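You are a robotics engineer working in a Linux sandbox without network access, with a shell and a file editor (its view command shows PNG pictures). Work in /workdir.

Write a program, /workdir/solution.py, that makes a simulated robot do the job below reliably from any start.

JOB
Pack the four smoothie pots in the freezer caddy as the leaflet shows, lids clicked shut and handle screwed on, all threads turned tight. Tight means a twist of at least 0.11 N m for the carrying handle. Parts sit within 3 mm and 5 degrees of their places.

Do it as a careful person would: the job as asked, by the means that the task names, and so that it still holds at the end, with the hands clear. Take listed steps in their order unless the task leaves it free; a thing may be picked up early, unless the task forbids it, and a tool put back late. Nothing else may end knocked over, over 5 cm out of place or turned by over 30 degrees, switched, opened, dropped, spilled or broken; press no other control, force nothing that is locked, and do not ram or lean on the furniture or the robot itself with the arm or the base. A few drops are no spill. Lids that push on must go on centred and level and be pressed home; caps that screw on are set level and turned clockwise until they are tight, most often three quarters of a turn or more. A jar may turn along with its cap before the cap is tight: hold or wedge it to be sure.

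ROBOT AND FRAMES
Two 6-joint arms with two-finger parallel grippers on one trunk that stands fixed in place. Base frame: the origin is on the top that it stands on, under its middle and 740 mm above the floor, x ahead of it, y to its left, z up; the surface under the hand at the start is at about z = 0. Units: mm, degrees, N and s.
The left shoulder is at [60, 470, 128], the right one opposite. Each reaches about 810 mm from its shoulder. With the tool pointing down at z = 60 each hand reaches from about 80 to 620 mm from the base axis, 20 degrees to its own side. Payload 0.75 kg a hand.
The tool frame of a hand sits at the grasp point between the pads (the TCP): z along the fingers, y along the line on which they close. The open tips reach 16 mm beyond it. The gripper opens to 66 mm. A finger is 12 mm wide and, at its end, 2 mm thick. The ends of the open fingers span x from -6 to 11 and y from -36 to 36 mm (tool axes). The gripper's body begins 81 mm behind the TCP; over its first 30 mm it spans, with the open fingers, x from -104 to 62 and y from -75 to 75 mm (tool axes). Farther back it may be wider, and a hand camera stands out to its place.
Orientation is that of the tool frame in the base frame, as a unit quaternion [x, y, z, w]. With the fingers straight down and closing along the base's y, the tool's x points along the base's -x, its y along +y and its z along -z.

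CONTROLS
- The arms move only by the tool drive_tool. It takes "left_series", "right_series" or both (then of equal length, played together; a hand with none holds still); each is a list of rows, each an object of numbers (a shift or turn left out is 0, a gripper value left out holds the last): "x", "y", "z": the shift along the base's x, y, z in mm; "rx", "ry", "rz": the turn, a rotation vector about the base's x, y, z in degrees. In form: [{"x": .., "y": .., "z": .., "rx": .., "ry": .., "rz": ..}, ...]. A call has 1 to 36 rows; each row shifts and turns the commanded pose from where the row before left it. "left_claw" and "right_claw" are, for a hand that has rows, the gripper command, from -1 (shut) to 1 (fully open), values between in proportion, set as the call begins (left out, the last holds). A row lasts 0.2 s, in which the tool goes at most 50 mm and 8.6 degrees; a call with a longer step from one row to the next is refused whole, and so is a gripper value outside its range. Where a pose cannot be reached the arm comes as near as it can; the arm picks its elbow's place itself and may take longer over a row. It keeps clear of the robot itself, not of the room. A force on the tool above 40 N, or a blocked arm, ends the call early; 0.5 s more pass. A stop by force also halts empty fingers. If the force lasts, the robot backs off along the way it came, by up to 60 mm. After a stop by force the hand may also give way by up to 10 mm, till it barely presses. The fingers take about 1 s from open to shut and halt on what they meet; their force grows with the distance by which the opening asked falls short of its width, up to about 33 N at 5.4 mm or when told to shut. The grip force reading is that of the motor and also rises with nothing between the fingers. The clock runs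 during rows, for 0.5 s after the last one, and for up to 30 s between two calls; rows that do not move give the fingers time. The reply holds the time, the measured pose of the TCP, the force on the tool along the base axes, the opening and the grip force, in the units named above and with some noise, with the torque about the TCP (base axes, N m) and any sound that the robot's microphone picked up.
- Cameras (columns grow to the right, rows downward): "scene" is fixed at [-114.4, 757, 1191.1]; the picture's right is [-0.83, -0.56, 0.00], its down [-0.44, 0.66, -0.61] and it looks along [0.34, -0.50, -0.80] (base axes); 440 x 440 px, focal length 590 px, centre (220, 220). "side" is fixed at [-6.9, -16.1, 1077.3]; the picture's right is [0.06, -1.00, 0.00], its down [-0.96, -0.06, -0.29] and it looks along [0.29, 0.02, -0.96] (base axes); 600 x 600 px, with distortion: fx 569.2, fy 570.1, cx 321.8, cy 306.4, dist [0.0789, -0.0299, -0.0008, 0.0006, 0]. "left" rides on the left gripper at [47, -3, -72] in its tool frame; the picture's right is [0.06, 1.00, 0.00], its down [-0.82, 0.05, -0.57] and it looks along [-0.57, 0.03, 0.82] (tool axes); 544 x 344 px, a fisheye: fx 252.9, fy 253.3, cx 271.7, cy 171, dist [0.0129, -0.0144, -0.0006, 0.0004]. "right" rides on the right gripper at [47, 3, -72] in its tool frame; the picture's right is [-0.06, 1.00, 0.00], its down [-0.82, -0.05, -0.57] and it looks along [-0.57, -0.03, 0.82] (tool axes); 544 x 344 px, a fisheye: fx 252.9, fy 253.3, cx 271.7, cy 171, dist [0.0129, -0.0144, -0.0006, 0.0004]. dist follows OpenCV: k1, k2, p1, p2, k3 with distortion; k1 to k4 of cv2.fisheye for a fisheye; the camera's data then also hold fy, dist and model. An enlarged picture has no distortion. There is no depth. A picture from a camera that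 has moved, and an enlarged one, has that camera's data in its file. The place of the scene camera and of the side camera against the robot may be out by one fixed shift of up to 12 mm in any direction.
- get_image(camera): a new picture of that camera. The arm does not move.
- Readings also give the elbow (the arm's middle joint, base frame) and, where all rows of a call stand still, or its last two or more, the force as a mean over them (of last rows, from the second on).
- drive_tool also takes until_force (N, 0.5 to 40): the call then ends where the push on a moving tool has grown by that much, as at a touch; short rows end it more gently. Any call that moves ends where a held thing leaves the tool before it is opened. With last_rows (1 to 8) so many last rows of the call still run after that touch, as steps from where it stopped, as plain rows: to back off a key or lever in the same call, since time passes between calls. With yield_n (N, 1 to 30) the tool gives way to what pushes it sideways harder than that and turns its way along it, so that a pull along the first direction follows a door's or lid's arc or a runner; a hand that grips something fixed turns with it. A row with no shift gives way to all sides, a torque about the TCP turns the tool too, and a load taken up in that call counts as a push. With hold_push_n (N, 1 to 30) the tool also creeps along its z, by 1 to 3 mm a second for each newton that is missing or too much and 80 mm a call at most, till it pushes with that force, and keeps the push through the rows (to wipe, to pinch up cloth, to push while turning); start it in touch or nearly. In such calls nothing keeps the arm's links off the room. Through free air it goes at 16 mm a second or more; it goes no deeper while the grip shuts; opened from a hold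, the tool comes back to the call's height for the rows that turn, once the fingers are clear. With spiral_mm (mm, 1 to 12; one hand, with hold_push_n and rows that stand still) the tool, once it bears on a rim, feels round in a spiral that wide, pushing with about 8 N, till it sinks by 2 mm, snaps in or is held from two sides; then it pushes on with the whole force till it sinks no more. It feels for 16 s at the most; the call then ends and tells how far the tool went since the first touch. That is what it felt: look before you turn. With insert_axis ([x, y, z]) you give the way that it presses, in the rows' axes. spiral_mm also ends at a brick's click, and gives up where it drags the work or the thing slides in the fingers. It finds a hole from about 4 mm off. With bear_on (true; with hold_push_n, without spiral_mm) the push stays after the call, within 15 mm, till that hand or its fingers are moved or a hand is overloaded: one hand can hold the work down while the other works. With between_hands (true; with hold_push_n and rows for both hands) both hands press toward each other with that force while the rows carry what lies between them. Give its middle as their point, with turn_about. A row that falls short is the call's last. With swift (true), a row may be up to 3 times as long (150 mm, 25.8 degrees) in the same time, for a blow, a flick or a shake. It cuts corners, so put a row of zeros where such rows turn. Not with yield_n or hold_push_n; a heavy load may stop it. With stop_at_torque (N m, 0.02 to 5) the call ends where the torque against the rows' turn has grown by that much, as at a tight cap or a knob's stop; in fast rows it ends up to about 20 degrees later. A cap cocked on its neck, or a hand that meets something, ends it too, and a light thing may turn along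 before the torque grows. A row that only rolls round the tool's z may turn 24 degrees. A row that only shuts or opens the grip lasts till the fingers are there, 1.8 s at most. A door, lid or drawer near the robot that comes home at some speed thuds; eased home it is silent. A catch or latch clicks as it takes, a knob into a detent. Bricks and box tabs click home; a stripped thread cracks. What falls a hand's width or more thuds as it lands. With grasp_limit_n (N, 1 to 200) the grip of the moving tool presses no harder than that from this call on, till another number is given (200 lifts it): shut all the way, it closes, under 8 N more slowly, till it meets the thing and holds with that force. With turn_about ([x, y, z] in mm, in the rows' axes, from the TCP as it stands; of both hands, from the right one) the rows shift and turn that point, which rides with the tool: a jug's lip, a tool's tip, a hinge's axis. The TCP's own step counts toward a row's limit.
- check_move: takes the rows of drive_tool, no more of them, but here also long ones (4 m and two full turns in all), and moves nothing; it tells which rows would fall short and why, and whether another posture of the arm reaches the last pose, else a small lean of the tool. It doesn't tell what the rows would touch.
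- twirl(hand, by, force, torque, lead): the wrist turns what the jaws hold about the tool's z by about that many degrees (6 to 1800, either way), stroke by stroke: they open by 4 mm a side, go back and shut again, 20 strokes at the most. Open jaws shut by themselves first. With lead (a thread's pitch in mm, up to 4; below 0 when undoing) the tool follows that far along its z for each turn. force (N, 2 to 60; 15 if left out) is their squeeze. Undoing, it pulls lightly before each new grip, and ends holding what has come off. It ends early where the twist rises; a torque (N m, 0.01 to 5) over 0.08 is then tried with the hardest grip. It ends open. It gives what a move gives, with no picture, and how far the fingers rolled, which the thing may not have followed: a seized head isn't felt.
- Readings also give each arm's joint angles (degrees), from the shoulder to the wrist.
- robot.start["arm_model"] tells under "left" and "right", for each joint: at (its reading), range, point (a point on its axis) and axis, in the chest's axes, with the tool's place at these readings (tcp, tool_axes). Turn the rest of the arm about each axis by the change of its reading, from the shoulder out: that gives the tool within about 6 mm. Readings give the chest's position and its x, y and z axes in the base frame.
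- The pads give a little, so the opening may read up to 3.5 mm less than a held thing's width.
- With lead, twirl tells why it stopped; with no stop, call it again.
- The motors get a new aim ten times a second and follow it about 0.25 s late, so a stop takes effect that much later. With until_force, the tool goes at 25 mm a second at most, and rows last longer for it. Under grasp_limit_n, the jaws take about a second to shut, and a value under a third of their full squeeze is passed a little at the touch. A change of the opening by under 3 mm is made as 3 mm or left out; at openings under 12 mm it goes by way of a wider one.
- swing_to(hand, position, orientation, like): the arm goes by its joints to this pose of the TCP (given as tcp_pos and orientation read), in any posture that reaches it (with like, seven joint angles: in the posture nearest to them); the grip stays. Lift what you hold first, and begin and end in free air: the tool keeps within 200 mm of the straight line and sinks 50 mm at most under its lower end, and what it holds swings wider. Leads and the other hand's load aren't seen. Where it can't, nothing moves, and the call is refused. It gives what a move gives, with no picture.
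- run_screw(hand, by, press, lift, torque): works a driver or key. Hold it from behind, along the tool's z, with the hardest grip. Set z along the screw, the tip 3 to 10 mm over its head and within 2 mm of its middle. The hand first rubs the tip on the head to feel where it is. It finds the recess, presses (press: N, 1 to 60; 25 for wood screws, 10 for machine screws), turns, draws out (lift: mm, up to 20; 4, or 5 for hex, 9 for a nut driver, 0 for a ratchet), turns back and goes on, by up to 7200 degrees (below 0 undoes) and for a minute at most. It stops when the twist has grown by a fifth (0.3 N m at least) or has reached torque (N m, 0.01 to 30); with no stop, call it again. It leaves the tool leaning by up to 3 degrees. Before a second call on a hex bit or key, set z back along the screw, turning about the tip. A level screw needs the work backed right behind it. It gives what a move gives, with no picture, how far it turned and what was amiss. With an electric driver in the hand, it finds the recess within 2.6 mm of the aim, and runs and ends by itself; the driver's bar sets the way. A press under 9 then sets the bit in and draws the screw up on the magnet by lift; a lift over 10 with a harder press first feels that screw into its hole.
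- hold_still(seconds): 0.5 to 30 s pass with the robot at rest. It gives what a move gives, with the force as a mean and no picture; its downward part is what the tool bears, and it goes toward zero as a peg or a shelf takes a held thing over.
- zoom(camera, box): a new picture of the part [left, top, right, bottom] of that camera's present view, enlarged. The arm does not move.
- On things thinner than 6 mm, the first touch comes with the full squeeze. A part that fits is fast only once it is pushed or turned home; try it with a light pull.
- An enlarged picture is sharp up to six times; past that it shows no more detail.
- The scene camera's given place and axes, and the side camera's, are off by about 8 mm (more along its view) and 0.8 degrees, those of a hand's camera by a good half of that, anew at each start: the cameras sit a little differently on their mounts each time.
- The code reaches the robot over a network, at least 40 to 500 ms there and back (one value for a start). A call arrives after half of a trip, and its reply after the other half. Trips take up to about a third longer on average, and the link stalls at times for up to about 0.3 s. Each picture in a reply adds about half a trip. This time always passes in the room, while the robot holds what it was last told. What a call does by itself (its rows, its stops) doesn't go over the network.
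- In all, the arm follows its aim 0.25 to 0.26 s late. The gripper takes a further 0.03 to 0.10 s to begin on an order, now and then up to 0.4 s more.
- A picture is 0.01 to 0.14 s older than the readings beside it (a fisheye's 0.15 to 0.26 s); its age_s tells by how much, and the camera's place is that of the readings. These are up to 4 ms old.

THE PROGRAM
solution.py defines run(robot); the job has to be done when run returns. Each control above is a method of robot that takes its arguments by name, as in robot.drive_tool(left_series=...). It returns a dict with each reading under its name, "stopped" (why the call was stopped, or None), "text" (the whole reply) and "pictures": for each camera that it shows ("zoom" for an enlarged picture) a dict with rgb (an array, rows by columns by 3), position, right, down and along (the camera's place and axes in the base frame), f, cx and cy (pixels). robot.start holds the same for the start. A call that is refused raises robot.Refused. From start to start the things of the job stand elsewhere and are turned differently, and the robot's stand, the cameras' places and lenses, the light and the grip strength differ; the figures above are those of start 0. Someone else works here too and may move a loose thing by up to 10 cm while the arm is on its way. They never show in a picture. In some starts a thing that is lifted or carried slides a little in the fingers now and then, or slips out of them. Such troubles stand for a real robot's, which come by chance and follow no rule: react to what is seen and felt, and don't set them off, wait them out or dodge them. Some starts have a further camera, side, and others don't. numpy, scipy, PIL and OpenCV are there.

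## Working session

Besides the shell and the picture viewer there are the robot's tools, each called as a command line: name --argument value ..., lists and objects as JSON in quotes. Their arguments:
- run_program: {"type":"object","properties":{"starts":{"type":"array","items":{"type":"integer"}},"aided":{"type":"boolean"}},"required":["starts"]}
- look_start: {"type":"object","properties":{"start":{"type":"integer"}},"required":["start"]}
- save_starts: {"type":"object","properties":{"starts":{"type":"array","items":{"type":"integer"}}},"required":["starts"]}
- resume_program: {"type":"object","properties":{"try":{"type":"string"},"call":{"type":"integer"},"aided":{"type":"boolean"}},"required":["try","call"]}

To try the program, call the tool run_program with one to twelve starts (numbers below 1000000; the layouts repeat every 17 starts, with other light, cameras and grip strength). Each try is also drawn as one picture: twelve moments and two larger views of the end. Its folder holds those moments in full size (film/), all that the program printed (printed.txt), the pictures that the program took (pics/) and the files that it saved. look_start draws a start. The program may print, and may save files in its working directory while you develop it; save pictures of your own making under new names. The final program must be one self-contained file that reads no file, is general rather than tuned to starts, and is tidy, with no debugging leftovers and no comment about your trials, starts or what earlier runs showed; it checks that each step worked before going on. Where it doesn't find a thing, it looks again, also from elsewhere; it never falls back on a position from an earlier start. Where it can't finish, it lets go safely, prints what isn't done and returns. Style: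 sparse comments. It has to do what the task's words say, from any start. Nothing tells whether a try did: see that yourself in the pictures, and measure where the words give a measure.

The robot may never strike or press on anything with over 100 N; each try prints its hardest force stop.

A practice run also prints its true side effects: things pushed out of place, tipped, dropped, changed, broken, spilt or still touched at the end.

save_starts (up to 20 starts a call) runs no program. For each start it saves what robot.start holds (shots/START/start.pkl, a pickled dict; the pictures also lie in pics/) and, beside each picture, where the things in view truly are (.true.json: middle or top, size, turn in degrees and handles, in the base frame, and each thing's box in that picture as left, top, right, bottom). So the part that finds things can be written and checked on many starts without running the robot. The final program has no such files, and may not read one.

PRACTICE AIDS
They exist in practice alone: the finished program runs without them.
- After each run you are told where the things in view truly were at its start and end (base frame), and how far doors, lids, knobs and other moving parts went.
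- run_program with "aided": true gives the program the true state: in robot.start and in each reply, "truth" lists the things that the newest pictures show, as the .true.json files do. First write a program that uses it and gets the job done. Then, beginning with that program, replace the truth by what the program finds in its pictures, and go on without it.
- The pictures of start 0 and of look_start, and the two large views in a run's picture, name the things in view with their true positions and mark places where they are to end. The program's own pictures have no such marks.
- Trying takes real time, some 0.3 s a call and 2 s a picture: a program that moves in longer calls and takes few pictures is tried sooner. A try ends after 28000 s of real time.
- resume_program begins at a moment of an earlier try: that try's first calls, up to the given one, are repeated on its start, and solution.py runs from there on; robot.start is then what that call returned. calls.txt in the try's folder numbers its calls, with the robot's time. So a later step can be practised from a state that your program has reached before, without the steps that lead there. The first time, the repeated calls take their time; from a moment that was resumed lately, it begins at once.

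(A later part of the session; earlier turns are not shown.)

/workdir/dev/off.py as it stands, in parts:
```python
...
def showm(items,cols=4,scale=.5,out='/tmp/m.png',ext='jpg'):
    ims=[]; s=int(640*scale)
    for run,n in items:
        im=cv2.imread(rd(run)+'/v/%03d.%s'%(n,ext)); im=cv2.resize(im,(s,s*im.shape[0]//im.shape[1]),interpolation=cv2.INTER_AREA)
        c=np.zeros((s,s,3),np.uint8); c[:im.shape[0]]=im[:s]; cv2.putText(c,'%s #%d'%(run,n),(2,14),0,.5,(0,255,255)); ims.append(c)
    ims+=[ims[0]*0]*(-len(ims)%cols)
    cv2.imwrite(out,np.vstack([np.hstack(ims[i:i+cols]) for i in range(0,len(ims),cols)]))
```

```bash
cd /workdir && sed -n '/STEP 4 /,$p' runs/038_start25/out.txt | head -60 | cut -c1-200; echo; sed -n '/STEP 5 /,/STEP 6/p' runs/038_start35/out.txt | head -70 | cut -c1-200
```

```text
 153 === STEP 4 pot in the pink well t=263 real 300
 155   inspect pot 0.91 [330.81 324.    38.06] tilt 0.1 #22
 157   inspect pot 0.86 [330.82 323.98  38.12] tilt 0.1 #23
 157 plan pot direct 0.08110316972057514 ('left', 0) relay inf False
 159   above 0.9 [-0.44  0.19  0.09  0.03 -0.01 -0.01] #24
 165   gripped [ 0.35 -0.42  0.81 -0.39 -0.56  0.06] w 52.3 [ 27.67   0.4  123.06   0.09  58.68  -8.2 ]
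 166   reference 0.8 [-0.26  0.16 -0.1   0.03 -0.08  0.04] #25
 169   in hand 0.49 w 52.3 [ 0.02  0.06  0.05 -0.16  0.03  0.02] #26
 169   caddy 303 338 [ 0.06 -0.1   0.    0.05  0.09 -0.03]
 169   load at [-0.56 -0.05 83.16]
 172   in hand 0.66 w 52.3 [0.06 0.   0.02 0.06 0.05 0.03] #27
 172   caddy 241 282 [-0.21 -0.35  0.1   0.01  0.22 -0.06]
 172   load at [ 0.57  0.03 25.95]
 172   lined up [ 0.02  0.43 -0.94  0.37  0.35  0.12] [52.25 23.54 82.63  0.4  75.54 11.36]
 178   SLID [ 0.74 -0.49  0.13 -2.82 -3.78  0.07]
 178   in hand 0.56 w 52.3 [0. 0. 0. 0. 0. 0.] #28
 178   caddy 215 269 [ 0.19  0.08 -0.04  0.07 -0.07  0.02]
 178   load at [-0.12 -0.26 15.65]
 178   pot down 15.45536439084185 [  1.11  -0.49 -15.19  -0.38  -0.06   0.23]
 180   pot down 8 [  0.46   0.16 -13.95  -0.07  -0.23   0.04]
 182   pot down 1.5 [ 1.9  -1.03 -4.11  0.61  0.3  -0.  ]
 189   caddy 345 359 [-0.38  1.21 -0.03  0.22  0.14  0.01]
 189   seated pot 0.18 [-1.85 -0.44 -0.11] tilt 0.6 yaw -0.0 left 0 #29
 189 TROUBLE the pot is not in its place
 195   caddy 404 419 [ 1.   -0.79  0.16  0.06 -0.02  0.05]
 197   caddy 331 349 [-0.46 -0.36  0.34  0.04  0.01 -0.04]
 197   seated pot 0.18 [-1.6  -0.6   0.14] tilt 1.3 yaw -0.0 left 0 #30
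 199   inspect pot 0.46 [336.95 100.27  49.1 ] tilt 39.5 #31
 199 search pot on_deck [(array([336., 103.,  45.]), 1), (array([335.,  15.,  45.]), 1)]
 201   inspect pot 0.44 [331.46 102.93  47.2 ] tilt 17.8 #32
 203   inspect pot 0.64 [332.9    9.64  49.49] tilt 56.8 #33
 205   inspect pot 0.45 [331.67   2.74  58.67] tilt 53.5 #34
 211 search pot on_top [(array([382., -55.]), 0.59), (array([382., 205.]), 0.42), (array([250.,  95.]), 0.36)]
 214   inspect pot 0.31 [381.51 -60.73  24.1 ] tilt 88.8 #35
 217   inspect pot 0.34 [379.12 202.34  35.69] tilt 88.6 #36
 219   inspect pot 0.36 [253.12  92.63  26.24] tilt 87.9 #37
 265 search pot on_top [(array([-60., -86.]), 0.56), (array([-18., 354.]), 0.46), (array([  4., -86.]), 0.44)]
 270   inspect pot 0.25 [-51.18 -82.51  42.24] tilt 13.3 #38
 275   inspect pot 0.5 [-15.13 357.55  27.22] tilt 85.5 #39
 280   inspect pot 0.3 [ -0.91 -78.43  41.16] tilt 15.4 #40
 280 TROUBLE the pot was not found
 288   caddy 405 415 [ 0.08  0.29 -0.02 -0.    0.02  0.07]
 291   caddy 333 350 [ 0.   -0.16  0.27  0.06  0.03 -0.06]
 291   seated pot 0.19 [-1.51 -0.78 -0.59] tilt 0.8 yaw -0.0 left 0 #41
 291 search pot on_deck [(array([336., 103.,  45.]), 1), (array([335.,  15.,  45.]), 1)]
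 293   inspect pot 0.47 [336.78  99.99  49.02] tilt 40.7 #42
 295   inspect pot 0.62 [335.44   9.33  49.06] tilt 57.0 #43
 297   inspect pot 0.46 [338.65   2.49  58.71] tilt 53.6 #44
 303 search pot on_top [(array([380., -55.]), 0.59), (array([382., 205.]), 0.41), (array([294., 203.]), 0.38)]
 306   inspect pot 0.3 [378.75 -62.18  29.95] tilt 89.0 #45
 309   inspect pot 0.33 [386.2  202.03  35.13] tilt 90.0 #46
 311   inspect pot 0.38 [289.69 202.26  35.29] tilt 91.4 #47
 355 search pot on_top [(array([-62., -86.]), 0.6), (array([-22., 356.]), 0.44), (array([ 156., -216.]), 0.43)]
 360   inspect pot 0.21 [-53.22 -82.16  42.36] tilt 1.8 #48
 365   inspect pot 0.63 [-18.04 364.11  25.32] tilt 91.5 #49
 366    text drive_tool ["left hand out of reach, approached as far as the arm can: row 29 (row 29: the arm would meet the robot's body; short by 2.0 mm and 5.0 degrees)"]
 367 TROUBLE the left arm came too near the robot's body
 374   caddy 403 418 [ 0.22  0.04 -0.    0.06 -0.03  0.06]
 376   inspect pot 0.91 [470.9  338.52  37.85] tilt 0.0 #50
 378   inspect pot 0.85 [470.92 338.5   37.78] tilt 0.1 #51

 221 === STEP 5 pot in the purple well t=398 real 442
 223   inspect pot 0.9 [449.35 251.59  39.76] tilt 0.5 #33
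 225   inspect pot 0.75 [449.25 251.91  40.19] tilt 0.6 #34
 225 plan pot direct 1.8086997321408227 ('left', 16) relay inf False
 227   above 0.86 [ 0.52  0.01 -0.37 -0.32  0.03 -0.16] #35
 233   gripped [-0.18 -0.35 -0.94 -0.28 -0.13 -0.31] w 51.9 [ 29.11  13.72 105.83   1.2   41.01   3.5 ]
 234   reference 0.71 [-0.07 -0.03 -0.04  0.35 -0.13 -0.26] #36
 238   in hand 0.58 w 51.9 [-0.01  0.    0.02  0.33 -0.18 -0.12] #37
 238   caddy 186 209 [-0.25  0.08 -0.11  0.3   0.08 -0.03]
 238   load at [-3.08 -0.21 80.51]
 244   in hand 0.65 w 51.9 [ 0.01 -0.01 -0.02  0.32 -0.16 -0.09] #38
 244   caddy 127 137 [ 0.11  0.18 -0.29  0.24  0.01  0.02]
 244   load at [ 1.   -0.42 22.88]
 253   in hand 0.68 w 51.9 [-0.02  0.03 -0.01  0.26 -0.23 -0.04] #39
 253   caddy 134 151 [ 0.04  0.01 -0.53  0.21  0.02 -0.01]
 253   load at [-0.23  0.03 28.14]
 257   in hand 0.66 w 51.9 [-0.04 -0.03  0.02  0.38 -0.26 -0.13] #40
 257   caddy 138 152 [-0.09  0.1  -0.26  0.21 -0.02  0.01]
 257   load at [-0.69 -0.49 26.27]
 257   lined up [ 0.23 -0.34 -1.32 -0.57 -0.59  0.74] [65.51 42.11 51.91  1.29 67.9   2.32]
 264   in hand 0.61 w 51.9 [-0.36  0.14 -0.12 -0.16 -1.98 -0.01] #41
 264   caddy 125 137 [ 0.32 -0.21 -0.44  0.1  -0.03  0.03]
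 264   load at [-0.85  0.38 17.84]
 264   pot down 17.45864357105893 [ -0.64  -0.91 -17.53   0.04  -0.37   1.05]
 266   pot down 8 [  0.23   1.24 -16.08   0.06   0.13   0.23]
 268   pot down 1.5 [ 0.66 -0.23 -8.35  0.84  0.6   0.87]
 275   caddy 205 215 [-0.4  -0.22 -0.55  0.19  0.13 -0.08]
 275   seated pot 0.25 [-0.66 -1.42 -1.32] tilt 0.6 yaw -0.0 left 16 #42
 275 TROUBLE the pot is not in its place
 281   caddy 379 413 [-0.21 -0.31  0.05  0.08  0.09  0.01]
 283   caddy 206 219 [ 0.06  0.22 -0.25  0.15  0.15 -0.02]
 283   seated pot 0.3 [-0.77 -1.98 -0.38] tilt 0.7 yaw 0.0 left 16 #43
 286   inspect pot 0.8 [304.7  -70.22  54.86] tilt 14.8 #44
 288   inspect pot 0.43 [305.28 -71.96  56.09] tilt 19.3 #45
 288 search pot on_deck [(array([307., -75.,  45.]), 1)]
 290   inspect pot 0.58 [310.27 -74.56  49.52] tilt 41.4 #46
 292   inspect pot 0.44 [309.66 -74.46  48.29] tilt 38.9 #47
 298 search pot on_top [(array([219., -68.]), 0.45), (array([ 347., -154.]), 0.44), (array([ 389., -244.]), 0.38)]
 300   inspect pot 0.37 [224.41 -69.6   34.44] tilt 15.7 #48
 302   inspect pot 0.42 [ 345.5  -157.12   34.15] tilt 91.3 #49
 304   inspect pot 0.31 [ 381.84 -242.19   30.62] tilt 90.1 #50
 349 search pot on_top [(array([280., 310.]), 0.65), (array([112., 110.]), 0.64), (array([450., 314.]), 0.52)]
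 351   inspect pot 0.13 [276.79 314.29  32.4 ] tilt 89.9 #51
 353   inspect pot 0.29 [107.62 108.83  37.27] tilt 90.7 #52
 355   inspect pot 0.25 [454.45 320.84  32.19] tilt 87.7 #53
 355 TROUBLE the pot was not found
 361   caddy 393 414 [-0.14 -0.43  0.2   0.06  0.11  0.01]
 363   caddy 199 212 [ 0.23  0.69 -0.38  0.22  0.18  0.01]
 363   seated pot 0.3 [-0.99 -2.17 -0.22] tilt 0.7 yaw 0.0 left 16 #54
 363 === STEP 6 spinach block in its pot t=639 real 661
```

```bash
cd /workdir/dev && python - <<'EOF'
from off import *
a=(38,25);b=(38,35)
showm([(a,27),(a,28),(a,29),(a,31),(b,40),(b,41),(b,42),(b,45)],cols=4,scale=.6)
EOF
for d in ../runs/03[2-8]_*; do grep -H -E "pot down" $d/out.txt 2>/dev/null | awk '{printf "%s ", $0; if (NR%3==0) print ""}' | sed -E 's/\.\.\/runs\///g; s/[0-9]{3}_start[0-9]+\/out.txt: +[0-9]+ +pot down/|/2g' | cut -c1-230; done | tail -50
```

```text
036_start13/out.txt: 110   pot down 14.28265318375179 [ -0.06  -0.29 -14.32  -0.39  -0.24   0.05] | 8 [ 0.7  -0.14 -5.58 -0.5  -0.36  0.07] | 1.5 [-0.48  0.54 -0.68 -0.56 -0.28  0.05] 
036_start13/out.txt: 144   pot down 15.783063766962968 [ -0.29   0.18 -15.4   -0.16   0.11   0.04] | 8 [ 0.36  0.02 -8.83 -0.48 -0.35  0.21] | 1.5 [ 0.53  0.3  -0.76 -0.4  -0.32  0.03] 
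036_start13/out.txt: 185   pot down 14.042177303501589 [ -0.43   0.35 -14.02  -0.21   0.1   -0.05] | 8 [ 0.19 -0.75 -8.88 -0.53 -0.26  0.03] | 1.5 [-0.02 -0.16 -1.8  -0.41 -0.3  -0.  ] 
036_start13/out.txt: 235   pot down 18.044881277141542 [ -0.46   0.92 -19.76  -0.07   0.15  -0.3 ] | 15.345857939716595 [ -0.94   0.61 -15.51  -0.39   0.18   0.39] | 8 [ 0.74 -0.5  -5.55 -0.73 -0.33 -0.02] 
036_start13/out.txt: 251   pot down 1.5 [ 0.52 -0.57 -1.54 -0.59 -0.16 -0.01] 
036_start2/out.txt: 110   pot down 14.88170169086915 [ -0.76  -0.12 -14.58  -0.16   0.24  -0.51] | 8 [-0.63  0.9  -8.1  -0.44 -0.28  0.15] | 1.5 [-0.23 -0.01 -2.19 -0.   -0.25  0.17] 
036_start2/out.txt: 143   pot down 14.042155674215849 [ -0.42   0.58 -14.35  -0.43   0.4    0.18] | 8 [-0.03 -0.44 -8.14 -0.6  -0.38  0.02] | 1.5 [-0.44 -0.46 -1.9  -0.46 -0.15  0.05] 
036_start2/out.txt: 212   pot down 13.672392137634418 [ -0.37  -0.44 -13.45   0.44  -0.65   0.14] | 8 [ 0.28 -0.05 -8.95 -0.33 -0.09  0.01] | 1.5 [ 0.6  -0.93 -0.77 -0.13  0.01 -0.02] 
036_start2/out.txt: 251   pot down 15.295308233835897 [  0.6    0.66 -15.34  -0.1    0.2    0.45] | 8 [-0.5  -0.56 -7.56 -0.4  -0.18 -0.1 ] | 1.5 [-1.11  1.14 -3.19 -0.28 -0.12 -0.06] 
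036_start3/out.txt: 137   pot down 15.035932285735043 [  0.08  -0.09 -15.19  -0.48  -0.18   0.01] | 8 [-0.55  0.02 -9.62 -0.37 -0.03  0.05] | 1.5 [ 0.2  -0.05 -0.83 -0.68 -0.13  0.06] 
036_start7/out.txt: 139   pot down 14.300238926426545 [ -0.18  -0.25 -14.47  -0.49  -0.14   0.08] | 8 [-0.12  0.29 -6.89 -0.11 -0.13 -0.01] | 1.5 [ 0.28 -0.45 -0.4  -0.66 -0.45  0.16] 
036_start7/out.txt: 182   pot down 14.653344948209224 [ -0.32   0.04 -14.91   0.53  -0.46  -0.17] | 8 [ 0.    0.23 -8.04  0.51 -0.4   0.02] | 1.5 [ 0.47  0.8  -1.89  0.13 -0.05  0.02] 
036_start7/out.txt: 214   pot down 13.647306203820406 [ -0.84   0.36 -13.39  -0.33   0.3    0.39] | 8 [ 0.3   0.35 -6.2  -0.44 -0.4   0.03] | 1.5 [ 0.17  0.55 -2.75 -0.32 -0.33  0.02] 
036_start7/out.txt: 262   pot down 13.60601468476537 [  0.1   -0.12 -13.62  -0.62  -0.3    0.14] | 8 [-0.42  1.75 -6.25  0.    0.02  0.05] | 1.5 [-0.43  0.81 -5.03 -0.25  0.01  0.04] 
038_start24/out.txt: 117   pot down 13.329014250189815 [  0.12   0.53 -13.15  -0.49   0.43  -0.35] | 8 [ 0.63  0.21 -7.58 -0.33 -0.15  0.04] | 1.5 [-0.25  0.42 -0.53 -0.34  0.21  0.13] 
038_start25/out.txt: 109   pot down 15.578020961643745 [ -0.1    0.69 -15.5   -0.24  -0.23   0.14] | 8 [ 0.71  0.19 -8.47 -0.37 -0.41  0.01] | 1.5 [ 0.95 -0.41 -0.26 -0.14 -0.22 -0.03] 
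038_start25/out.txt: 143   pot down 13.5467005922618 [  0.52  -0.47 -14.35  -0.34  -0.32   0.01] | 8 [-0.19  0.5  -7.71 -0.16 -0.27  0.01] | 1.5 [-0.28  0.77 -1.1  -0.64 -0.74  0.18] 
038_start25/out.txt: 178   pot down 15.45536439084185 [  1.11  -0.49 -15.19  -0.38  -0.06   0.23] | 8 [  0.46   0.16 -13.95  -0.07  -0.23   0.04] | 1.5 [ 1.9  -1.03 -4.11  0.61  0.3  -0.  ] 
038_start27/out.txt: 120   pot down 13.401754602699611 [ -0.34   0.19 -13.44  -0.29  -0.3    0.04] | 8 [-0.57 -0.44 -9.24 -0.46 -0.34 -0.06] | 1.5 [-0.69 -0.66 -1.39 -0.18  0.05 -0.05] 
038_start27/out.txt: 162   pot down 14.567425638857145 [  0.16   0.68 -14.73  -0.11  -0.58   0.3 ] | 8 [-0.65 -0.54 -8.96 -0.32 -0.17  0.18] | 1.5 [-0.46 -0.99  0.12 -0.02 -0.03  0.21] 
038_start27/out.txt: 206   pot down 14.533122866965854 [ -0.58   0.7  -14.81  -0.27   0.13   0.49] | 8 [-0.49 -0.8  -8.54 -0.41 -0.34  0.07] | 1.5 [-0.07 -0.54 -2.31  0.23 -0.01  0.14] 
038_start27/out.txt: 254   pot down 14.189838593753493 [  1.    -0.43 -14.39  -0.43   0.68   0.24] | 8 [-1.35  0.23 -9.21 -0.2   0.01  0.04] | 1.5 [-1.11 -0.13 -0.5   0.14  0.38  0.15] 
038_start28/out.txt: 137   pot down 15.256727287384976 [  0.82  -0.36 -15.3   -0.37   0.02  -0.2 ] | 8 [-0.65  0.45 -9.12 -0.39 -0.21  0.08] | 1.5 [-0.55  0.54 -2.86 -0.14 -0.02  0.1 ] 
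038_start28/out.txt: 180   pot down 15.4554178240287 [  0.95  -0.07 -15.08   0.15   0.6   -0.42] | 8 [-0.78  0.44 -9.89  0.49 -0.2  -0.13] | 1.5 [-0.72  0.74 -1.54 -0.15  0.72 -0.46] 
038_start28/out.txt: 224   pot down 14.058709537999817 [ -0.31  -0.29 -14.28  -0.16   0.24  -0.11] | 8 [-0.06 -0.15 -8.28 -0.48 -0.29  0.04] | 1.5 [-0.17  0.57 -2.71 -0.08 -0.16  0.02] 
038_start28/out.txt: 265   pot down 15.346985502914052 [  0.96  -0.34 -15.39  -0.4    0.51  -0.7 ] | 8 [ 0.4  -0.23 -6.62 -0.46  0.04  0.  ] | 1.5 [ 0.23  0.85 -1.54 -0.59 -0.11 -0.26] 
038_start29/out.txt: 110   pot down 14.584093834184756 [ -0.45  -0.29 -14.41  -0.33   0.24   0.22] | 8 [ 0.34  0.07 -9.36 -0.34 -0.41 -0.05] | 1.5 [ 0.83 -0.11 -1.61 -0.06 -0.16 -0.02] 
038_start29/out.txt: 144   pot down 13.800543652098582 [  0.12   0.74 -14.33  -0.26   0.11  -0.1 ] | 8 [-0.52 -0.06 -6.93 -0.49 -0.32  0.  ] | 1.5 [-0.19 -0.73 -0.45 -0.58 -0.27  0.04] 
038_start29/out.txt: 177   pot down 13.88310868736589 [  0.23  -0.51 -14.34  -0.53   0.04   0.  ] | 8 [ 0.11 -0.06 -9.29 -0.47 -0.35  0.03] | 1.5 [-0.08  0.29 -1.95  0.03  0.01  0.02] 
038_start29/out.txt: 210   pot down 12.866283303598237 [  0.    -0.39 -12.94  -0.45   0.32   0.01] | 8 [ 0.2   0.   -8.56 -0.38 -0.24 -0.04] | 1.5 [ 0.15 -0.18 -2.05 -0.15 -0.09 -0.06] 
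038_start30/out.txt: 110   pot down 13.967913784119574 [  0.22   0.   -14.15  -0.54  -0.18   0.07] | 8 [ 0.23  0.11 -6.91 -0.42 -0.43 -0.05] | 1.5 [ 0.28  0.28 -3.75 -0.55 -0.52  0.07] 
038_start30/out.txt: 145   pot down 15.233662178866354 [  0.5   -0.75 -14.76  -0.53   0.3   -0.79] | 8 [-0.45  0.38 -8.71 -0.34 -0.35 -0.26] | 1.5 [-0.27  0.1  -2.76 -0.11 -0.12 -0.46] 
038_start30/out.txt: 179   pot down 13.019692101294325 [  0.39  -0.63 -13.03  -0.49  -0.15   0.18] | 8 [-0.03  0.24 -9.06 -0.23 -0.16  0.01] | 1.5 [ 0.9  -0.27 -1.25 -0.2  -0.04  0.02] 
038_start30/out.txt: 219   pot down 13.395118551145273 [  0.34  -0.84 -12.69  -0.31  -0.55   0.21] | 8 [ 0.17  0.08 -6.46 -0.43 -0.28 -0.05] | 1.5 [ 0.05  0.15 -1.61 -0.68 -0.45 -0.01] 
038_start35/out.txt: 112   pot down 14.566409392233965 [ -0.39  -0.8  -14.86  -0.33  -0.3   -0.58] | 8 [-0.    0.54 -9.42 -0.39 -0.21  0.05] | 1.5 [-0.49  0.78 -2.56 -0.28 -0.01  0.08] 
038_start35/out.txt: 163   pot down 15.550568047308019 [ -0.02   1.81 -15.75   0.4    0.45  -0.85] | 8 [ -0.28   2.06 -13.96   0.28   0.21  -0.04] | 1.5 [ -0.49   3.71 -11.46   1.1    0.51  -0.42] 
038_start35/out.txt: 211   pot down 14.93598976443046 [  0.28  -0.32 -15.24  -0.35  -0.55  -0.02] | 8 [-0.41 -0.03 -8.64 -0.55 -0.35 -0.06] | 1.5 [-0.31 -0.38 -2.33 -0.26 -0.43 -0.08] 
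038_start35/out.txt: 264   pot down 17.45864357105893 [ -0.64  -0.91 -17.53   0.04  -0.37   1.05] | 8 [  0.23   1.24 -16.08   0.06   0.13   0.23] | 1.5 [ 0.66 -0.23 -8.35  0.84  0.6   0.87] 
038_start36/out.txt: 110   pot down 14.41351719490045 [ -0.     0.14 -14.4   -0.13   0.13   0.17] | 8 [-0.6   0.62 -8.96 -0.38 -0.11  0.13] | 1.5 [-0.19  0.35 -1.82 -0.12  0.14  0.36] 
038_start36/out.txt: 140   pot down 14.518058277692958 [ -0.05   0.12 -14.49  -0.68  -0.42   0.19] | 8 [-0.2  -0.36 -8.19 -0.6  -0.31  0.06] | 1.5 [ 0.13 -0.46 -1.44 -0.29  0.07  0.17] 
038_start36/out.txt: 172   pot down 14.662286518992559 [  0.01  -0.19 -14.8   -0.46   0.14   0.14] | 8 [ 0.32  0.08 -8.29 -0.39 -0.23  0.06] | 1.5 [ 0.36 -0.08 -1.46 -0.1  -0.09  0.07] 
038_start36/out.txt: 209   pot down 14.422722981438014 [  0.49  -0.43 -14.77  -0.44   0.3    0.22] | 8 [ 0.57  0.15 -8.47 -0.56 -0.42  0.04] | 1.5 [ 0.57  0.34 -0.15 -0.39 -0.41  0.03] 
038_start37/out.txt: 110   pot down 15.26126187441156 [  0.5   -0.26 -15.62   0.21  -0.44  -0.01] | 8 [-0.47 -0.32 -8.78 -0.5  -0.37 -0.04] | 1.5 [-0.14 -0.27 -1.76 -0.17 -0.1  -0.02] 
038_start37/out.txt: 147   pot down 12.462397360024383 [  0.95  -0.49 -13.19  -0.62  -0.38   0.28] | 8 [ 0.06 -0.71 -8.21 -0.51 -0.38 -0.06] | 1.5 [ 0.05 -0.27 -2.49 -0.37 -0.29 -0.04] 
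038_start37/out.txt: 180   pot down 12.991767593538654 [ -0.02   0.38 -13.15  -0.56   0.37   0.23] | 8 [-0.3  -0.5  -8.35 -0.54 -0.3  -0.04] | 1.5 [-0.26 -0.28 -0.84  0.22  0.17 -0.02] 
038_start37/out.txt: 213   pot down 14.883856097166884 [ -0.16   0.49 -14.27   0.15   0.51   0.22] | 8 [-0.01 -0.71 -8.38 -0.55 -0.34 -0.06] | 1.5 [ 0.03 -0.88 -0.45 -0.23 -0.17 -0.06] 
038_start6/out.txt: 108   pot down 15.254934226813205 [ -0.72   0.25 -15.55  -0.46  -0.39   0.12] | 8 [ 0.15 -0.12 -9.23 -0.47 -0.32  0.02] | 1.5 [ 0.42 -0.22 -2.43 -0.31 -0.32 -0.01] 
038_start6/out.txt: 144   pot down 14.747630621489833 [ -0.02  -0.37 -15.39  -0.19  -0.18  -1.13] | 8 [ 0.61  0.1  -8.62 -0.17 -0.25 -0.06] | 1.5 [-0.17  0.47 -0.9  -0.38 -0.25 -0.21] 
038_start6/out.txt: 176   pot down 14.015828328480495 [ -0.29   0.23 -14.96  -0.61   0.17   0.01] | 8 [-0.29  0.33 -6.61 -0.39 -0.19 -0.05] | 1.5 [-0.31  0.12 -0.22 -0.24 -0.01  0.  ] 
038_start6/out.txt: 209   pot down 14.204045233045065 [  0.25   0.06 -14.17  -0.36  -0.35   0.09] | 8 [-0.71  0.59 -9.24 -0.3  -0.11  0.05] | 1.5 [-0.24 -0.03 -0.28 -0.42 -0.17  0.07] 
```

View /tmp/m.png

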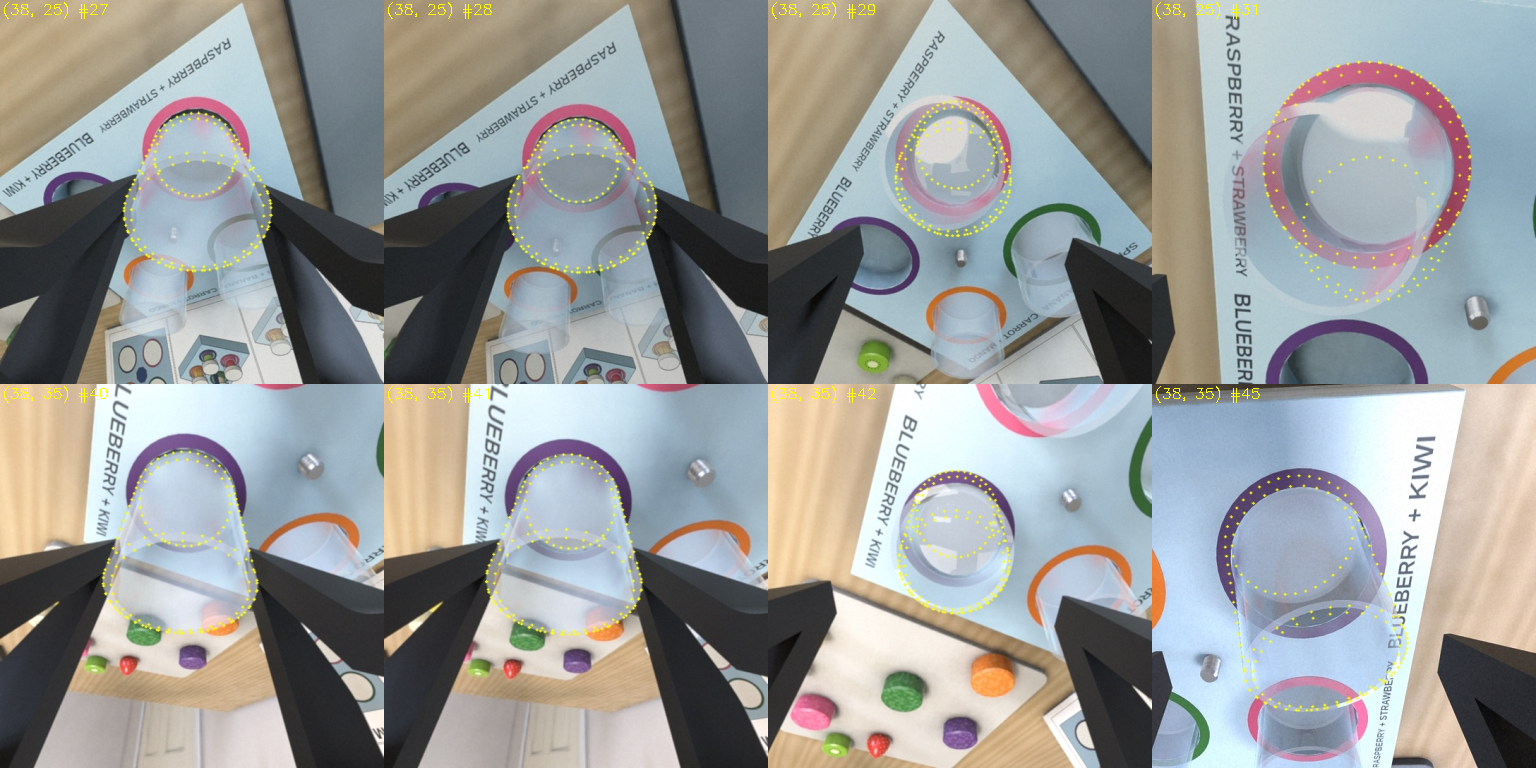

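```bash
cd /workdir && echo "#30"; grep -E "handle|stock" runs/038_start30/out.txt | head -14 | cut -c1-420; echo "#28"; grep -B12 -A14 "passed its limit" runs/038_start28/out.txt | cut -c1-220 | head -34; echo "#36"; sed -n '/STEP 10/,/STEP 11/p' runs/038_start36/out.txt | cut -c1-170 | tail -42
```

```text
#30
  78 stock [('handle', array([256., 315.])), ('lid', array([202., 387.])), ('lid', array([361., 120.])), ('lid', array([ 88., 183.])), ('lid', array([262., 126.])), ('spinach block', array([ 274., -417.])), ('carrot block', array([ 442., -189.])), ('raspberry block', array([ 259., -267.])), ('blueberry block', array([ 361., -276.])), ('banana', array([ 202., -348.])), ('mango', array([ 202., -216.])), ('strawberry', 
  80   inspect handle 0.72 [281.86 294.82  23.77] tilt 83.1 #1
 824 === STEP 22 handle on the stud t=1333 real 1369
 827   inspect handle 0.71 [278.73 290.32  22.65] tilt 82.8 #159
 829   inspect handle 0.82 [278.4  289.76  21.88] tilt 83.7 #160
 829 plan handle direct inf False relay 6.776404522286321 ('left', 56, array([105.,  70.,  50.]), np.float64(0.00011459347208369784))
 856   inspect handle 0.09 [105.82  71.6   50.13] tilt 0.2 #164
 864 search handle on_top [(array([115.,  38.]), 0.06), (array([117., 106.]), 0.04), (array([81., 70.]), 0.0)]
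 866   inspect handle 0.0 [81.36 47.64 31.73] tilt 60.2 #165
 868   inspect handle 0.01 [78.99 24.26 23.09] tilt 84.9 #166
 870   inspect handle 0.0 [85.74 28.5  29.  ] tilt 61.8 #167
 877 search handle on_deck []
 920 search handle on_top [(array([142.,  44.]), 0.15), (array([136., 192.]), 0.02), (array([124.,  10.]), 0.02)]
 922   inspect handle 0.0 [78.45 45.36 20.28] tilt 87.9 #168
#28
 882   in hand 0.82 w 58.3 [ 0.09  0.06  0.04 -0.13 -0.22  0.03] #173
 882   caddy 153 164 [-0.05  0.07  0.22  0.25 -0.12  0.01]
 882   load at [ 0.19 -0.71  7.33]
 884   in hand 0.83 w 58.3 [ 0.08  0.06  0.04 -0.12 -0.29  0.06] #174
 884   caddy 152 167 [-0.08 -0.16  0.41  0.26 -0.09  0.01]
 884   load at [ 0.55 -0.52  7.22]
 884   lined up [ 0.65  0.44  0.44  0.39  0.33 -0.02] [60.33 40.44 52.95 -1.22 86.11  0.85]
 891   caddy 242 303 [0.39 0.57 0.48 0.17 0.05 0.02]
 891   seated lid 0.84 [-0.56 -0.7   0.44] tilt 0.6 yaw -0.0 left 0 #175
 891 === STEP 19 that lid clicked shut t=1475 real 1535
 896   press 8 [-0.66 -0.56 -0.35] [ 3.9 -3.8 15.6] []
 897   press 13 [-0.74 -0.16 -0.66] [  6.6 -12.3  23.5] []
 898    text drive_tool ['heard: snap', 'stops so far: 1, the hardest at 40 N', 'stopped in row 6 (left hand): the force on the tool passed its limit at 40 N (the readings are from after the stop); the commanded pose is 
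 898 TROUBLE the left arm was stopped: stopped in row 6 (left hand): the force on the tool passed its limit at 40 N (the readings are from after the stop); the commanded pose is now the measured one
 899    text drive_tool ['stops so far: 1, the hardest at 40 N']
 900    text drive_tool ['stops so far: 1, the hardest at 40 N']
 901    text drive_tool ['stops so far: 1, the hardest at 40 N']
 902    text swing_to ['stops so far: 1, the hardest at 40 N']
 903    text drive_tool ['stops so far: 1, the hardest at 40 N']
 904    text drive_tool ['stops so far: 1, the hardest at 40 N']
 905   caddy 257 273 [0.07 0.16 0.4  0.15 0.19 0.07]
 906    text drive_tool ['stops so far: 1, the hardest at 40 N']
 907    text drive_tool ['stops so far: 1, the hardest at 40 N']
 908    text drive_tool ['stops so far: 1, the hardest at 40 N']
 909    text drive_tool ['stops so far: 1, the hardest at 40 N']
 910    text drive_tool ['stops so far: 1, the hardest at 40 N']
 911    text drive_tool ['stops so far: 1, the hardest at 40 N']
 912    text drive_tool ['stops so far: 1, the hardest at 40 N']
#36
 420   in hand 0.56 w 26.2 [ 0.11 -0.03  0.06  0.   -0.    0.  ] #85
 420   caddy 156 174 [ 0.12  0.08  0.11 -0.08  0.08  0.01]
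 420   load at [-1.14  0.07 12.94]
 420   lined up [ 1.1   0.02  0.11 -0.04 -0.05 -0.02] [70.23 41.85 49.98 -1.7  70.84  0.57]
 426   in hand 0.51 w 26.2 [ 0.09  0.08  0.04 -0.   -0.    0.  ] #86
 426   caddy 125 130 [ 0.07 -0.26  0.41 -0.06  0.06 -0.01]
 426   load at [-0.57  0.34  1.12]
 428   in hand 0.49 w 26.2 [-0.06 -0.09 -0.01  0.   -0.    0.  ] #87
 428   caddy 123 128 [-0.09  0.38  0.38 -0.04  0.09  0.01]
 428   load at [-0.16  0.05  0.17]
 431   in hand 0.59 w 26.2 [-0.03  0.09  0.01 -0.   -0.    0.  ] #88
 431   caddy 119 126 [ 0.02 -0.06  0.12 -0.02  0.04 -0.01]
 431   load at [-0.25  0.43 -1.15]
 440   in hand 0.45 w 26.2 [-0.08 -0.02 -0.01  0.   -0.    0.  ] #89
 440   caddy 124 131 [ 0.05 -0.02  0.29  0.05  0.03  0.02]
 440   load at [0.4  1.24 2.5 ]
 446   in hand 0.54 w 26.2 [-0.01 -0.07  0.01  0.   -0.    0.  ] #90
 446   caddy 119 126 [ 0.05 -0.15  0.35 -0.05  0.06 -0.02]
 446   load at [-0.58 -0.29 -0.11]
 446   lined up [ 0.63  0.41  0.13 -0.27  0.17  0.44] [70.25 41.94 54.9  -1.97 65.49  1.08]
 453   caddy 221 229 [-0.26 -0.03  0.29 -0.14 -0.04  0.03]
 453   under spinach block 0.84 [ 1.03 -0.04]
 453   under pot 0.48 [ 0.57 -0.47]
 453   seated banana 0.0 [-0.64 -0.14  0.07] tilt 0.5 yaw -1.3 right 16 #91
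 453 TROUBLE the banana is not in its place
 459   caddy 388 403 [ 0.59  0.12  0.29 -0.03  0.09 -0.  ]
 461   caddy 218 231 [-0.73 -0.03  0.36 -0.06  0.08  0.03]
 461   under spinach block 0.77 [0.99 0.01]
 461   under pot 0.39 [ 0.48 -0.35]
 461   seated banana 0.0 [-0.74 -0.01  0.06] tilt 0.8 yaw -1.4 right 16 #92
 464   inspect banana 0.67 [272.62  94.89  67.53] tilt 39.3 #93
 466   inspect banana 0.51 [270.5   93.23  66.84] tilt 23.9 #94
 466 plan banana direct 19.11322748942755 ('left', 0) relay inf False
 468   above 0.28 [-0.03 -0.6  -0.12  0.02 -0.01  0.35] #95
 468 TROUBLE the banana is no longer where it was
 474   caddy 371 400 [ 0.75 -0.08  0.24 -0.01  0.04 -0.02]
 476   caddy 276 294 [ 0.34 -0.19  0.29 -0.14 -0.08 -0.04]
 476   under spinach block 0.97 [ 1.2  -0.16]
 476   under pot 0.55 [ 0.38 -0.36]
 476   seated banana 0.79 [-0.73 -0.2   0.1 ] tilt 0.0 yaw -1.0 left 16 #96
 476   stack 1.4 [ 0.38 -0.36  1.2  -0.16 -0.21 -0.35]
 476 === STEP 11 mango in its pot t=900 real 865
```

```bash
cd /workdir && echo "#37"; sed -n '/STEP 12/,/STEP 13/p' runs/038_start37/out.txt | grep -v -E "caddy|in hand|under" | cut -c1-190 | tail -42; echo "#24"; sed -n '/STEP 3/,$p' runs/038_start24/out.txt | head -24 | cut -c1-190
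```

```text
#37
 542 === STEP 12 strawberry in its pot t=1076 real 1045
 545   inspect strawberry 0.94 [ 215.76 -183.72   18.73] tilt 8.1 #105
 547   inspect strawberry 0.88 [ 214.14 -184.32   16.98] tilt 28.2 #106
 547 plan strawberry direct 2.510658359302352 ('right', 24) relay 1.592177031371195 ('right', 0, array([105. , -70. ,  13.5]), np.float64(0.00011459665254114654))
 549   above 0.9 [ 0.04  0.85  1.22 -0.01 -0.01 -0.19] #107
 556   gripped [-0.33 -0.77 -0.48 -0.07  0.06  0.03] w 26.6 [ 79.12   4.17 133.5  -44.49  40.7  -48.  ]
 557   reference 0.58 [-0.16  0.09 -0.06 -0.   -0.   -0.  ] #108
 568   set down [ 0.43 -0.12 -1.33  0.11  0.6   0.84] [ 83.89  18.7  105.6   -1.7   54.   117.8 ]
 576   inspect strawberry 0.94 [105.44 -72.15  17.35] tilt 1.5 #110
 578   inspect strawberry 0.87 [106.01 -72.14  15.04] tilt 7.4 #111
 578 plan strawberry direct 0.2930190421258342 ('left', 0) relay inf False
 583   above 0.0 [0. 0. 0. 0. 0. 0.] #112
 583 TROUBLE the strawberry is no longer where it was
 592   inspect strawberry 0.0 [105.98 -71.5   13.5 ] tilt 0.0 #113
 602 search strawberry on_top [(array([ 48., -80.]), 0.65), (array([-72., -20.]), 0.0), (array([-78.,  32.]), 0.0)]
 606   inspect strawberry 0.9 [ 44.54 -80.3   15.73] tilt 2.1 #114
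 608   inspect strawberry 0.85 [ 44.78 -79.63  15.  ] tilt 2.9 #115
 608 plan strawberry direct 3.7725064787243623 ('right', 32) relay inf False
 610   above 0.89 [ 0.09 -0.84  0.9  -0.01 -0.   -0.07] #116
 618   gripped [-0.13 -0.25 -0.79 -0.01 -0.07 -0.79] w 26.2 [ 79.24   9.91 126.83  48.9   32.82 -98.  ]
 619   reference 0.61 [-0.34 -0.03 -0.18  0.   -0.   -0.  ] #117
 624   load at [ 0.67 -0.52 29.63]
 628   load at [-0.41 -1.   15.41]
 628   lined up [ 0.99 -0.33 -0.92  0.01 -0.16 -0.16] [67.17 31.57 73.48 -0.54 41.77 -3.9 ]
 634   load at [-0.17 -0.87  0.02]
 637   load at [ 0.1  -0.21  0.28]
 637   lined up [ 0.17  0.12 -0.28  0.01 -0.03 -0.29] [67.11 32.46 74.84 -0.55 39.5  -4.17]
 644   seated strawberry 0.64 [-1.41 -0.89  0.  ] tilt 0.0 yaw -1.2 right 32 #122
 644   stack 2.1 [-0.23 -0.21  0.71 -0.21 -1.27 -1.04]
 644 === STEP 13 kiwi in its pot t=1290 real 1255
#24
 127 === STEP 3 pot in the orange well t=238 real 292
 129   inspect pot 0.9 [354.16 132.34  37.84] tilt 0.1 #16
 131   inspect pot 0.85 [354.24 132.02  38.12] tilt 0.2 #17
 131 plan pot direct 3.71308569240444 ('right', 32) relay inf False
 134   above 0.81 [-1.57 -0.06  0.8   0.01  0.09  0.3 ] #18
 142   gripped [-0.3  -0.18 -0.37 -0.66  0.5  -0.29] w 51.2 [64.4  48.11 52.41 -0.8  48.11 -4.9 ]
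 143   reference 0.59 [-0.77 -0.25 -0.3  -0.27 -0.54  0.14] #19
 145    text drive_tool ['stopped in row 3 (right hand): the held thing left the tool; the commanded pose is now the measured one']
 145 TROUBLE the right arm was stopped: stopped in row 3 (right hand): the held thing left the tool; the commanded pose is now the measured one
 150   caddy 407 413 [0.6  0.32 0.1  0.07 0.01 0.  ]
 153   inspect pot 0.21 [355.39 126.1   40.18] tilt 13.3 #20
 159 search pot on_top [(array([313., 113.]), 0.46), (array([211., 181.]), 0.44), (array([321., 177.]), 0.44)]
 161   inspect pot 0.41 [304.83 107.93  38.58] tilt 90.1 #21
 163   inspect pot 0.22 [207.76 183.38  36.96] tilt 93.1 #22
 165   inspect pot 0.29 [318.2  174.46  24.47] tilt 90.5 #23
 165 search pot on_deck [(array([415., -95.,  45.]), 1), (array([337.,   2.,  45.]), 1), (array([328., -86.,  45.]), 1)]
 168   inspect pot 0.5 [418.57 -94.42  48.9 ] tilt 40.6 #24
 170   inspect pot 0.32 [423.19 -94.53  55.49] tilt 18.7 #25
 173   inspect pot 0.43 [336.1   -1.15  48.17] tilt 39.9 #26
 176   inspect pot 0.52 [331.13 -85.16  49.26] tilt 42.2 #27
 178   inspect pot 0.34 [331.3  -85.69  49.21] tilt 42.2 #28
 223 search pot on_top [(array([-64., -96.]), 0.58), (array([-66., -50.]), 0.44), (array([514., 566.]), 0.44)]
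 228   inspect pot 0.22 [-68.05 -95.19  29.32] tilt 90.3 #29
 230   inspect pot 0.3 [-59.04 -49.8   28.46] tilt 90.5 #30
```

```bash
cd /workdir/dev && grep -A30 "STEP 22" ../runs/038_start30/out.txt | sed -n 4,12p | cut -c1-200; python - <<'EOF'
from off import *
a=(38,30);b=(38,36);c=(38,37);d=(38,24)
showm([(a,162),(a,163),(a,164),(a,165),(b,91),(b,96),(c,122),(d,21)],cols=4,scale=.6)
EOF
```

```text
 829 plan handle direct inf False relay 6.776404522286321 ('left', 56, array([105.,  70.,  50.]), np.float64(0.00011459347208369784))
 831   above 0.89 [ 0.04 -0.36 -0.22 -0.01 -0.   -0.23] #161
 839   gripped [ 0.29 -0.45 -0.81 -0.33 -0.35 -0.21] w 12.5 [ 27.8   -9.59 149.81  48.8   23.3  128.6 ]
 840   reference 0.68 [ 0.77  0.36  0.42 -0.02  1.69 -0.  ] #162
 846   in hand 0.81 w 12.5 [-0.04  0.12 -0.03  0.14  1.76 -0.26] #163
 849   set down [ 0.74 -0.3  -0.78  0.13  0.57  0.46] [  67.38   44.73   74.13   32.78  106.9  -140.2 ]
 856   inspect handle 0.09 [105.82  71.6   50.13] tilt 0.2 #164
 864 search handle on_top [(array([115.,  38.]), 0.06), (array([117., 106.]), 0.04), (array([81., 70.]), 0.0)]
 866   inspect handle 0.0 [81.36 47.64 31.73] tilt 60.2 #165
```

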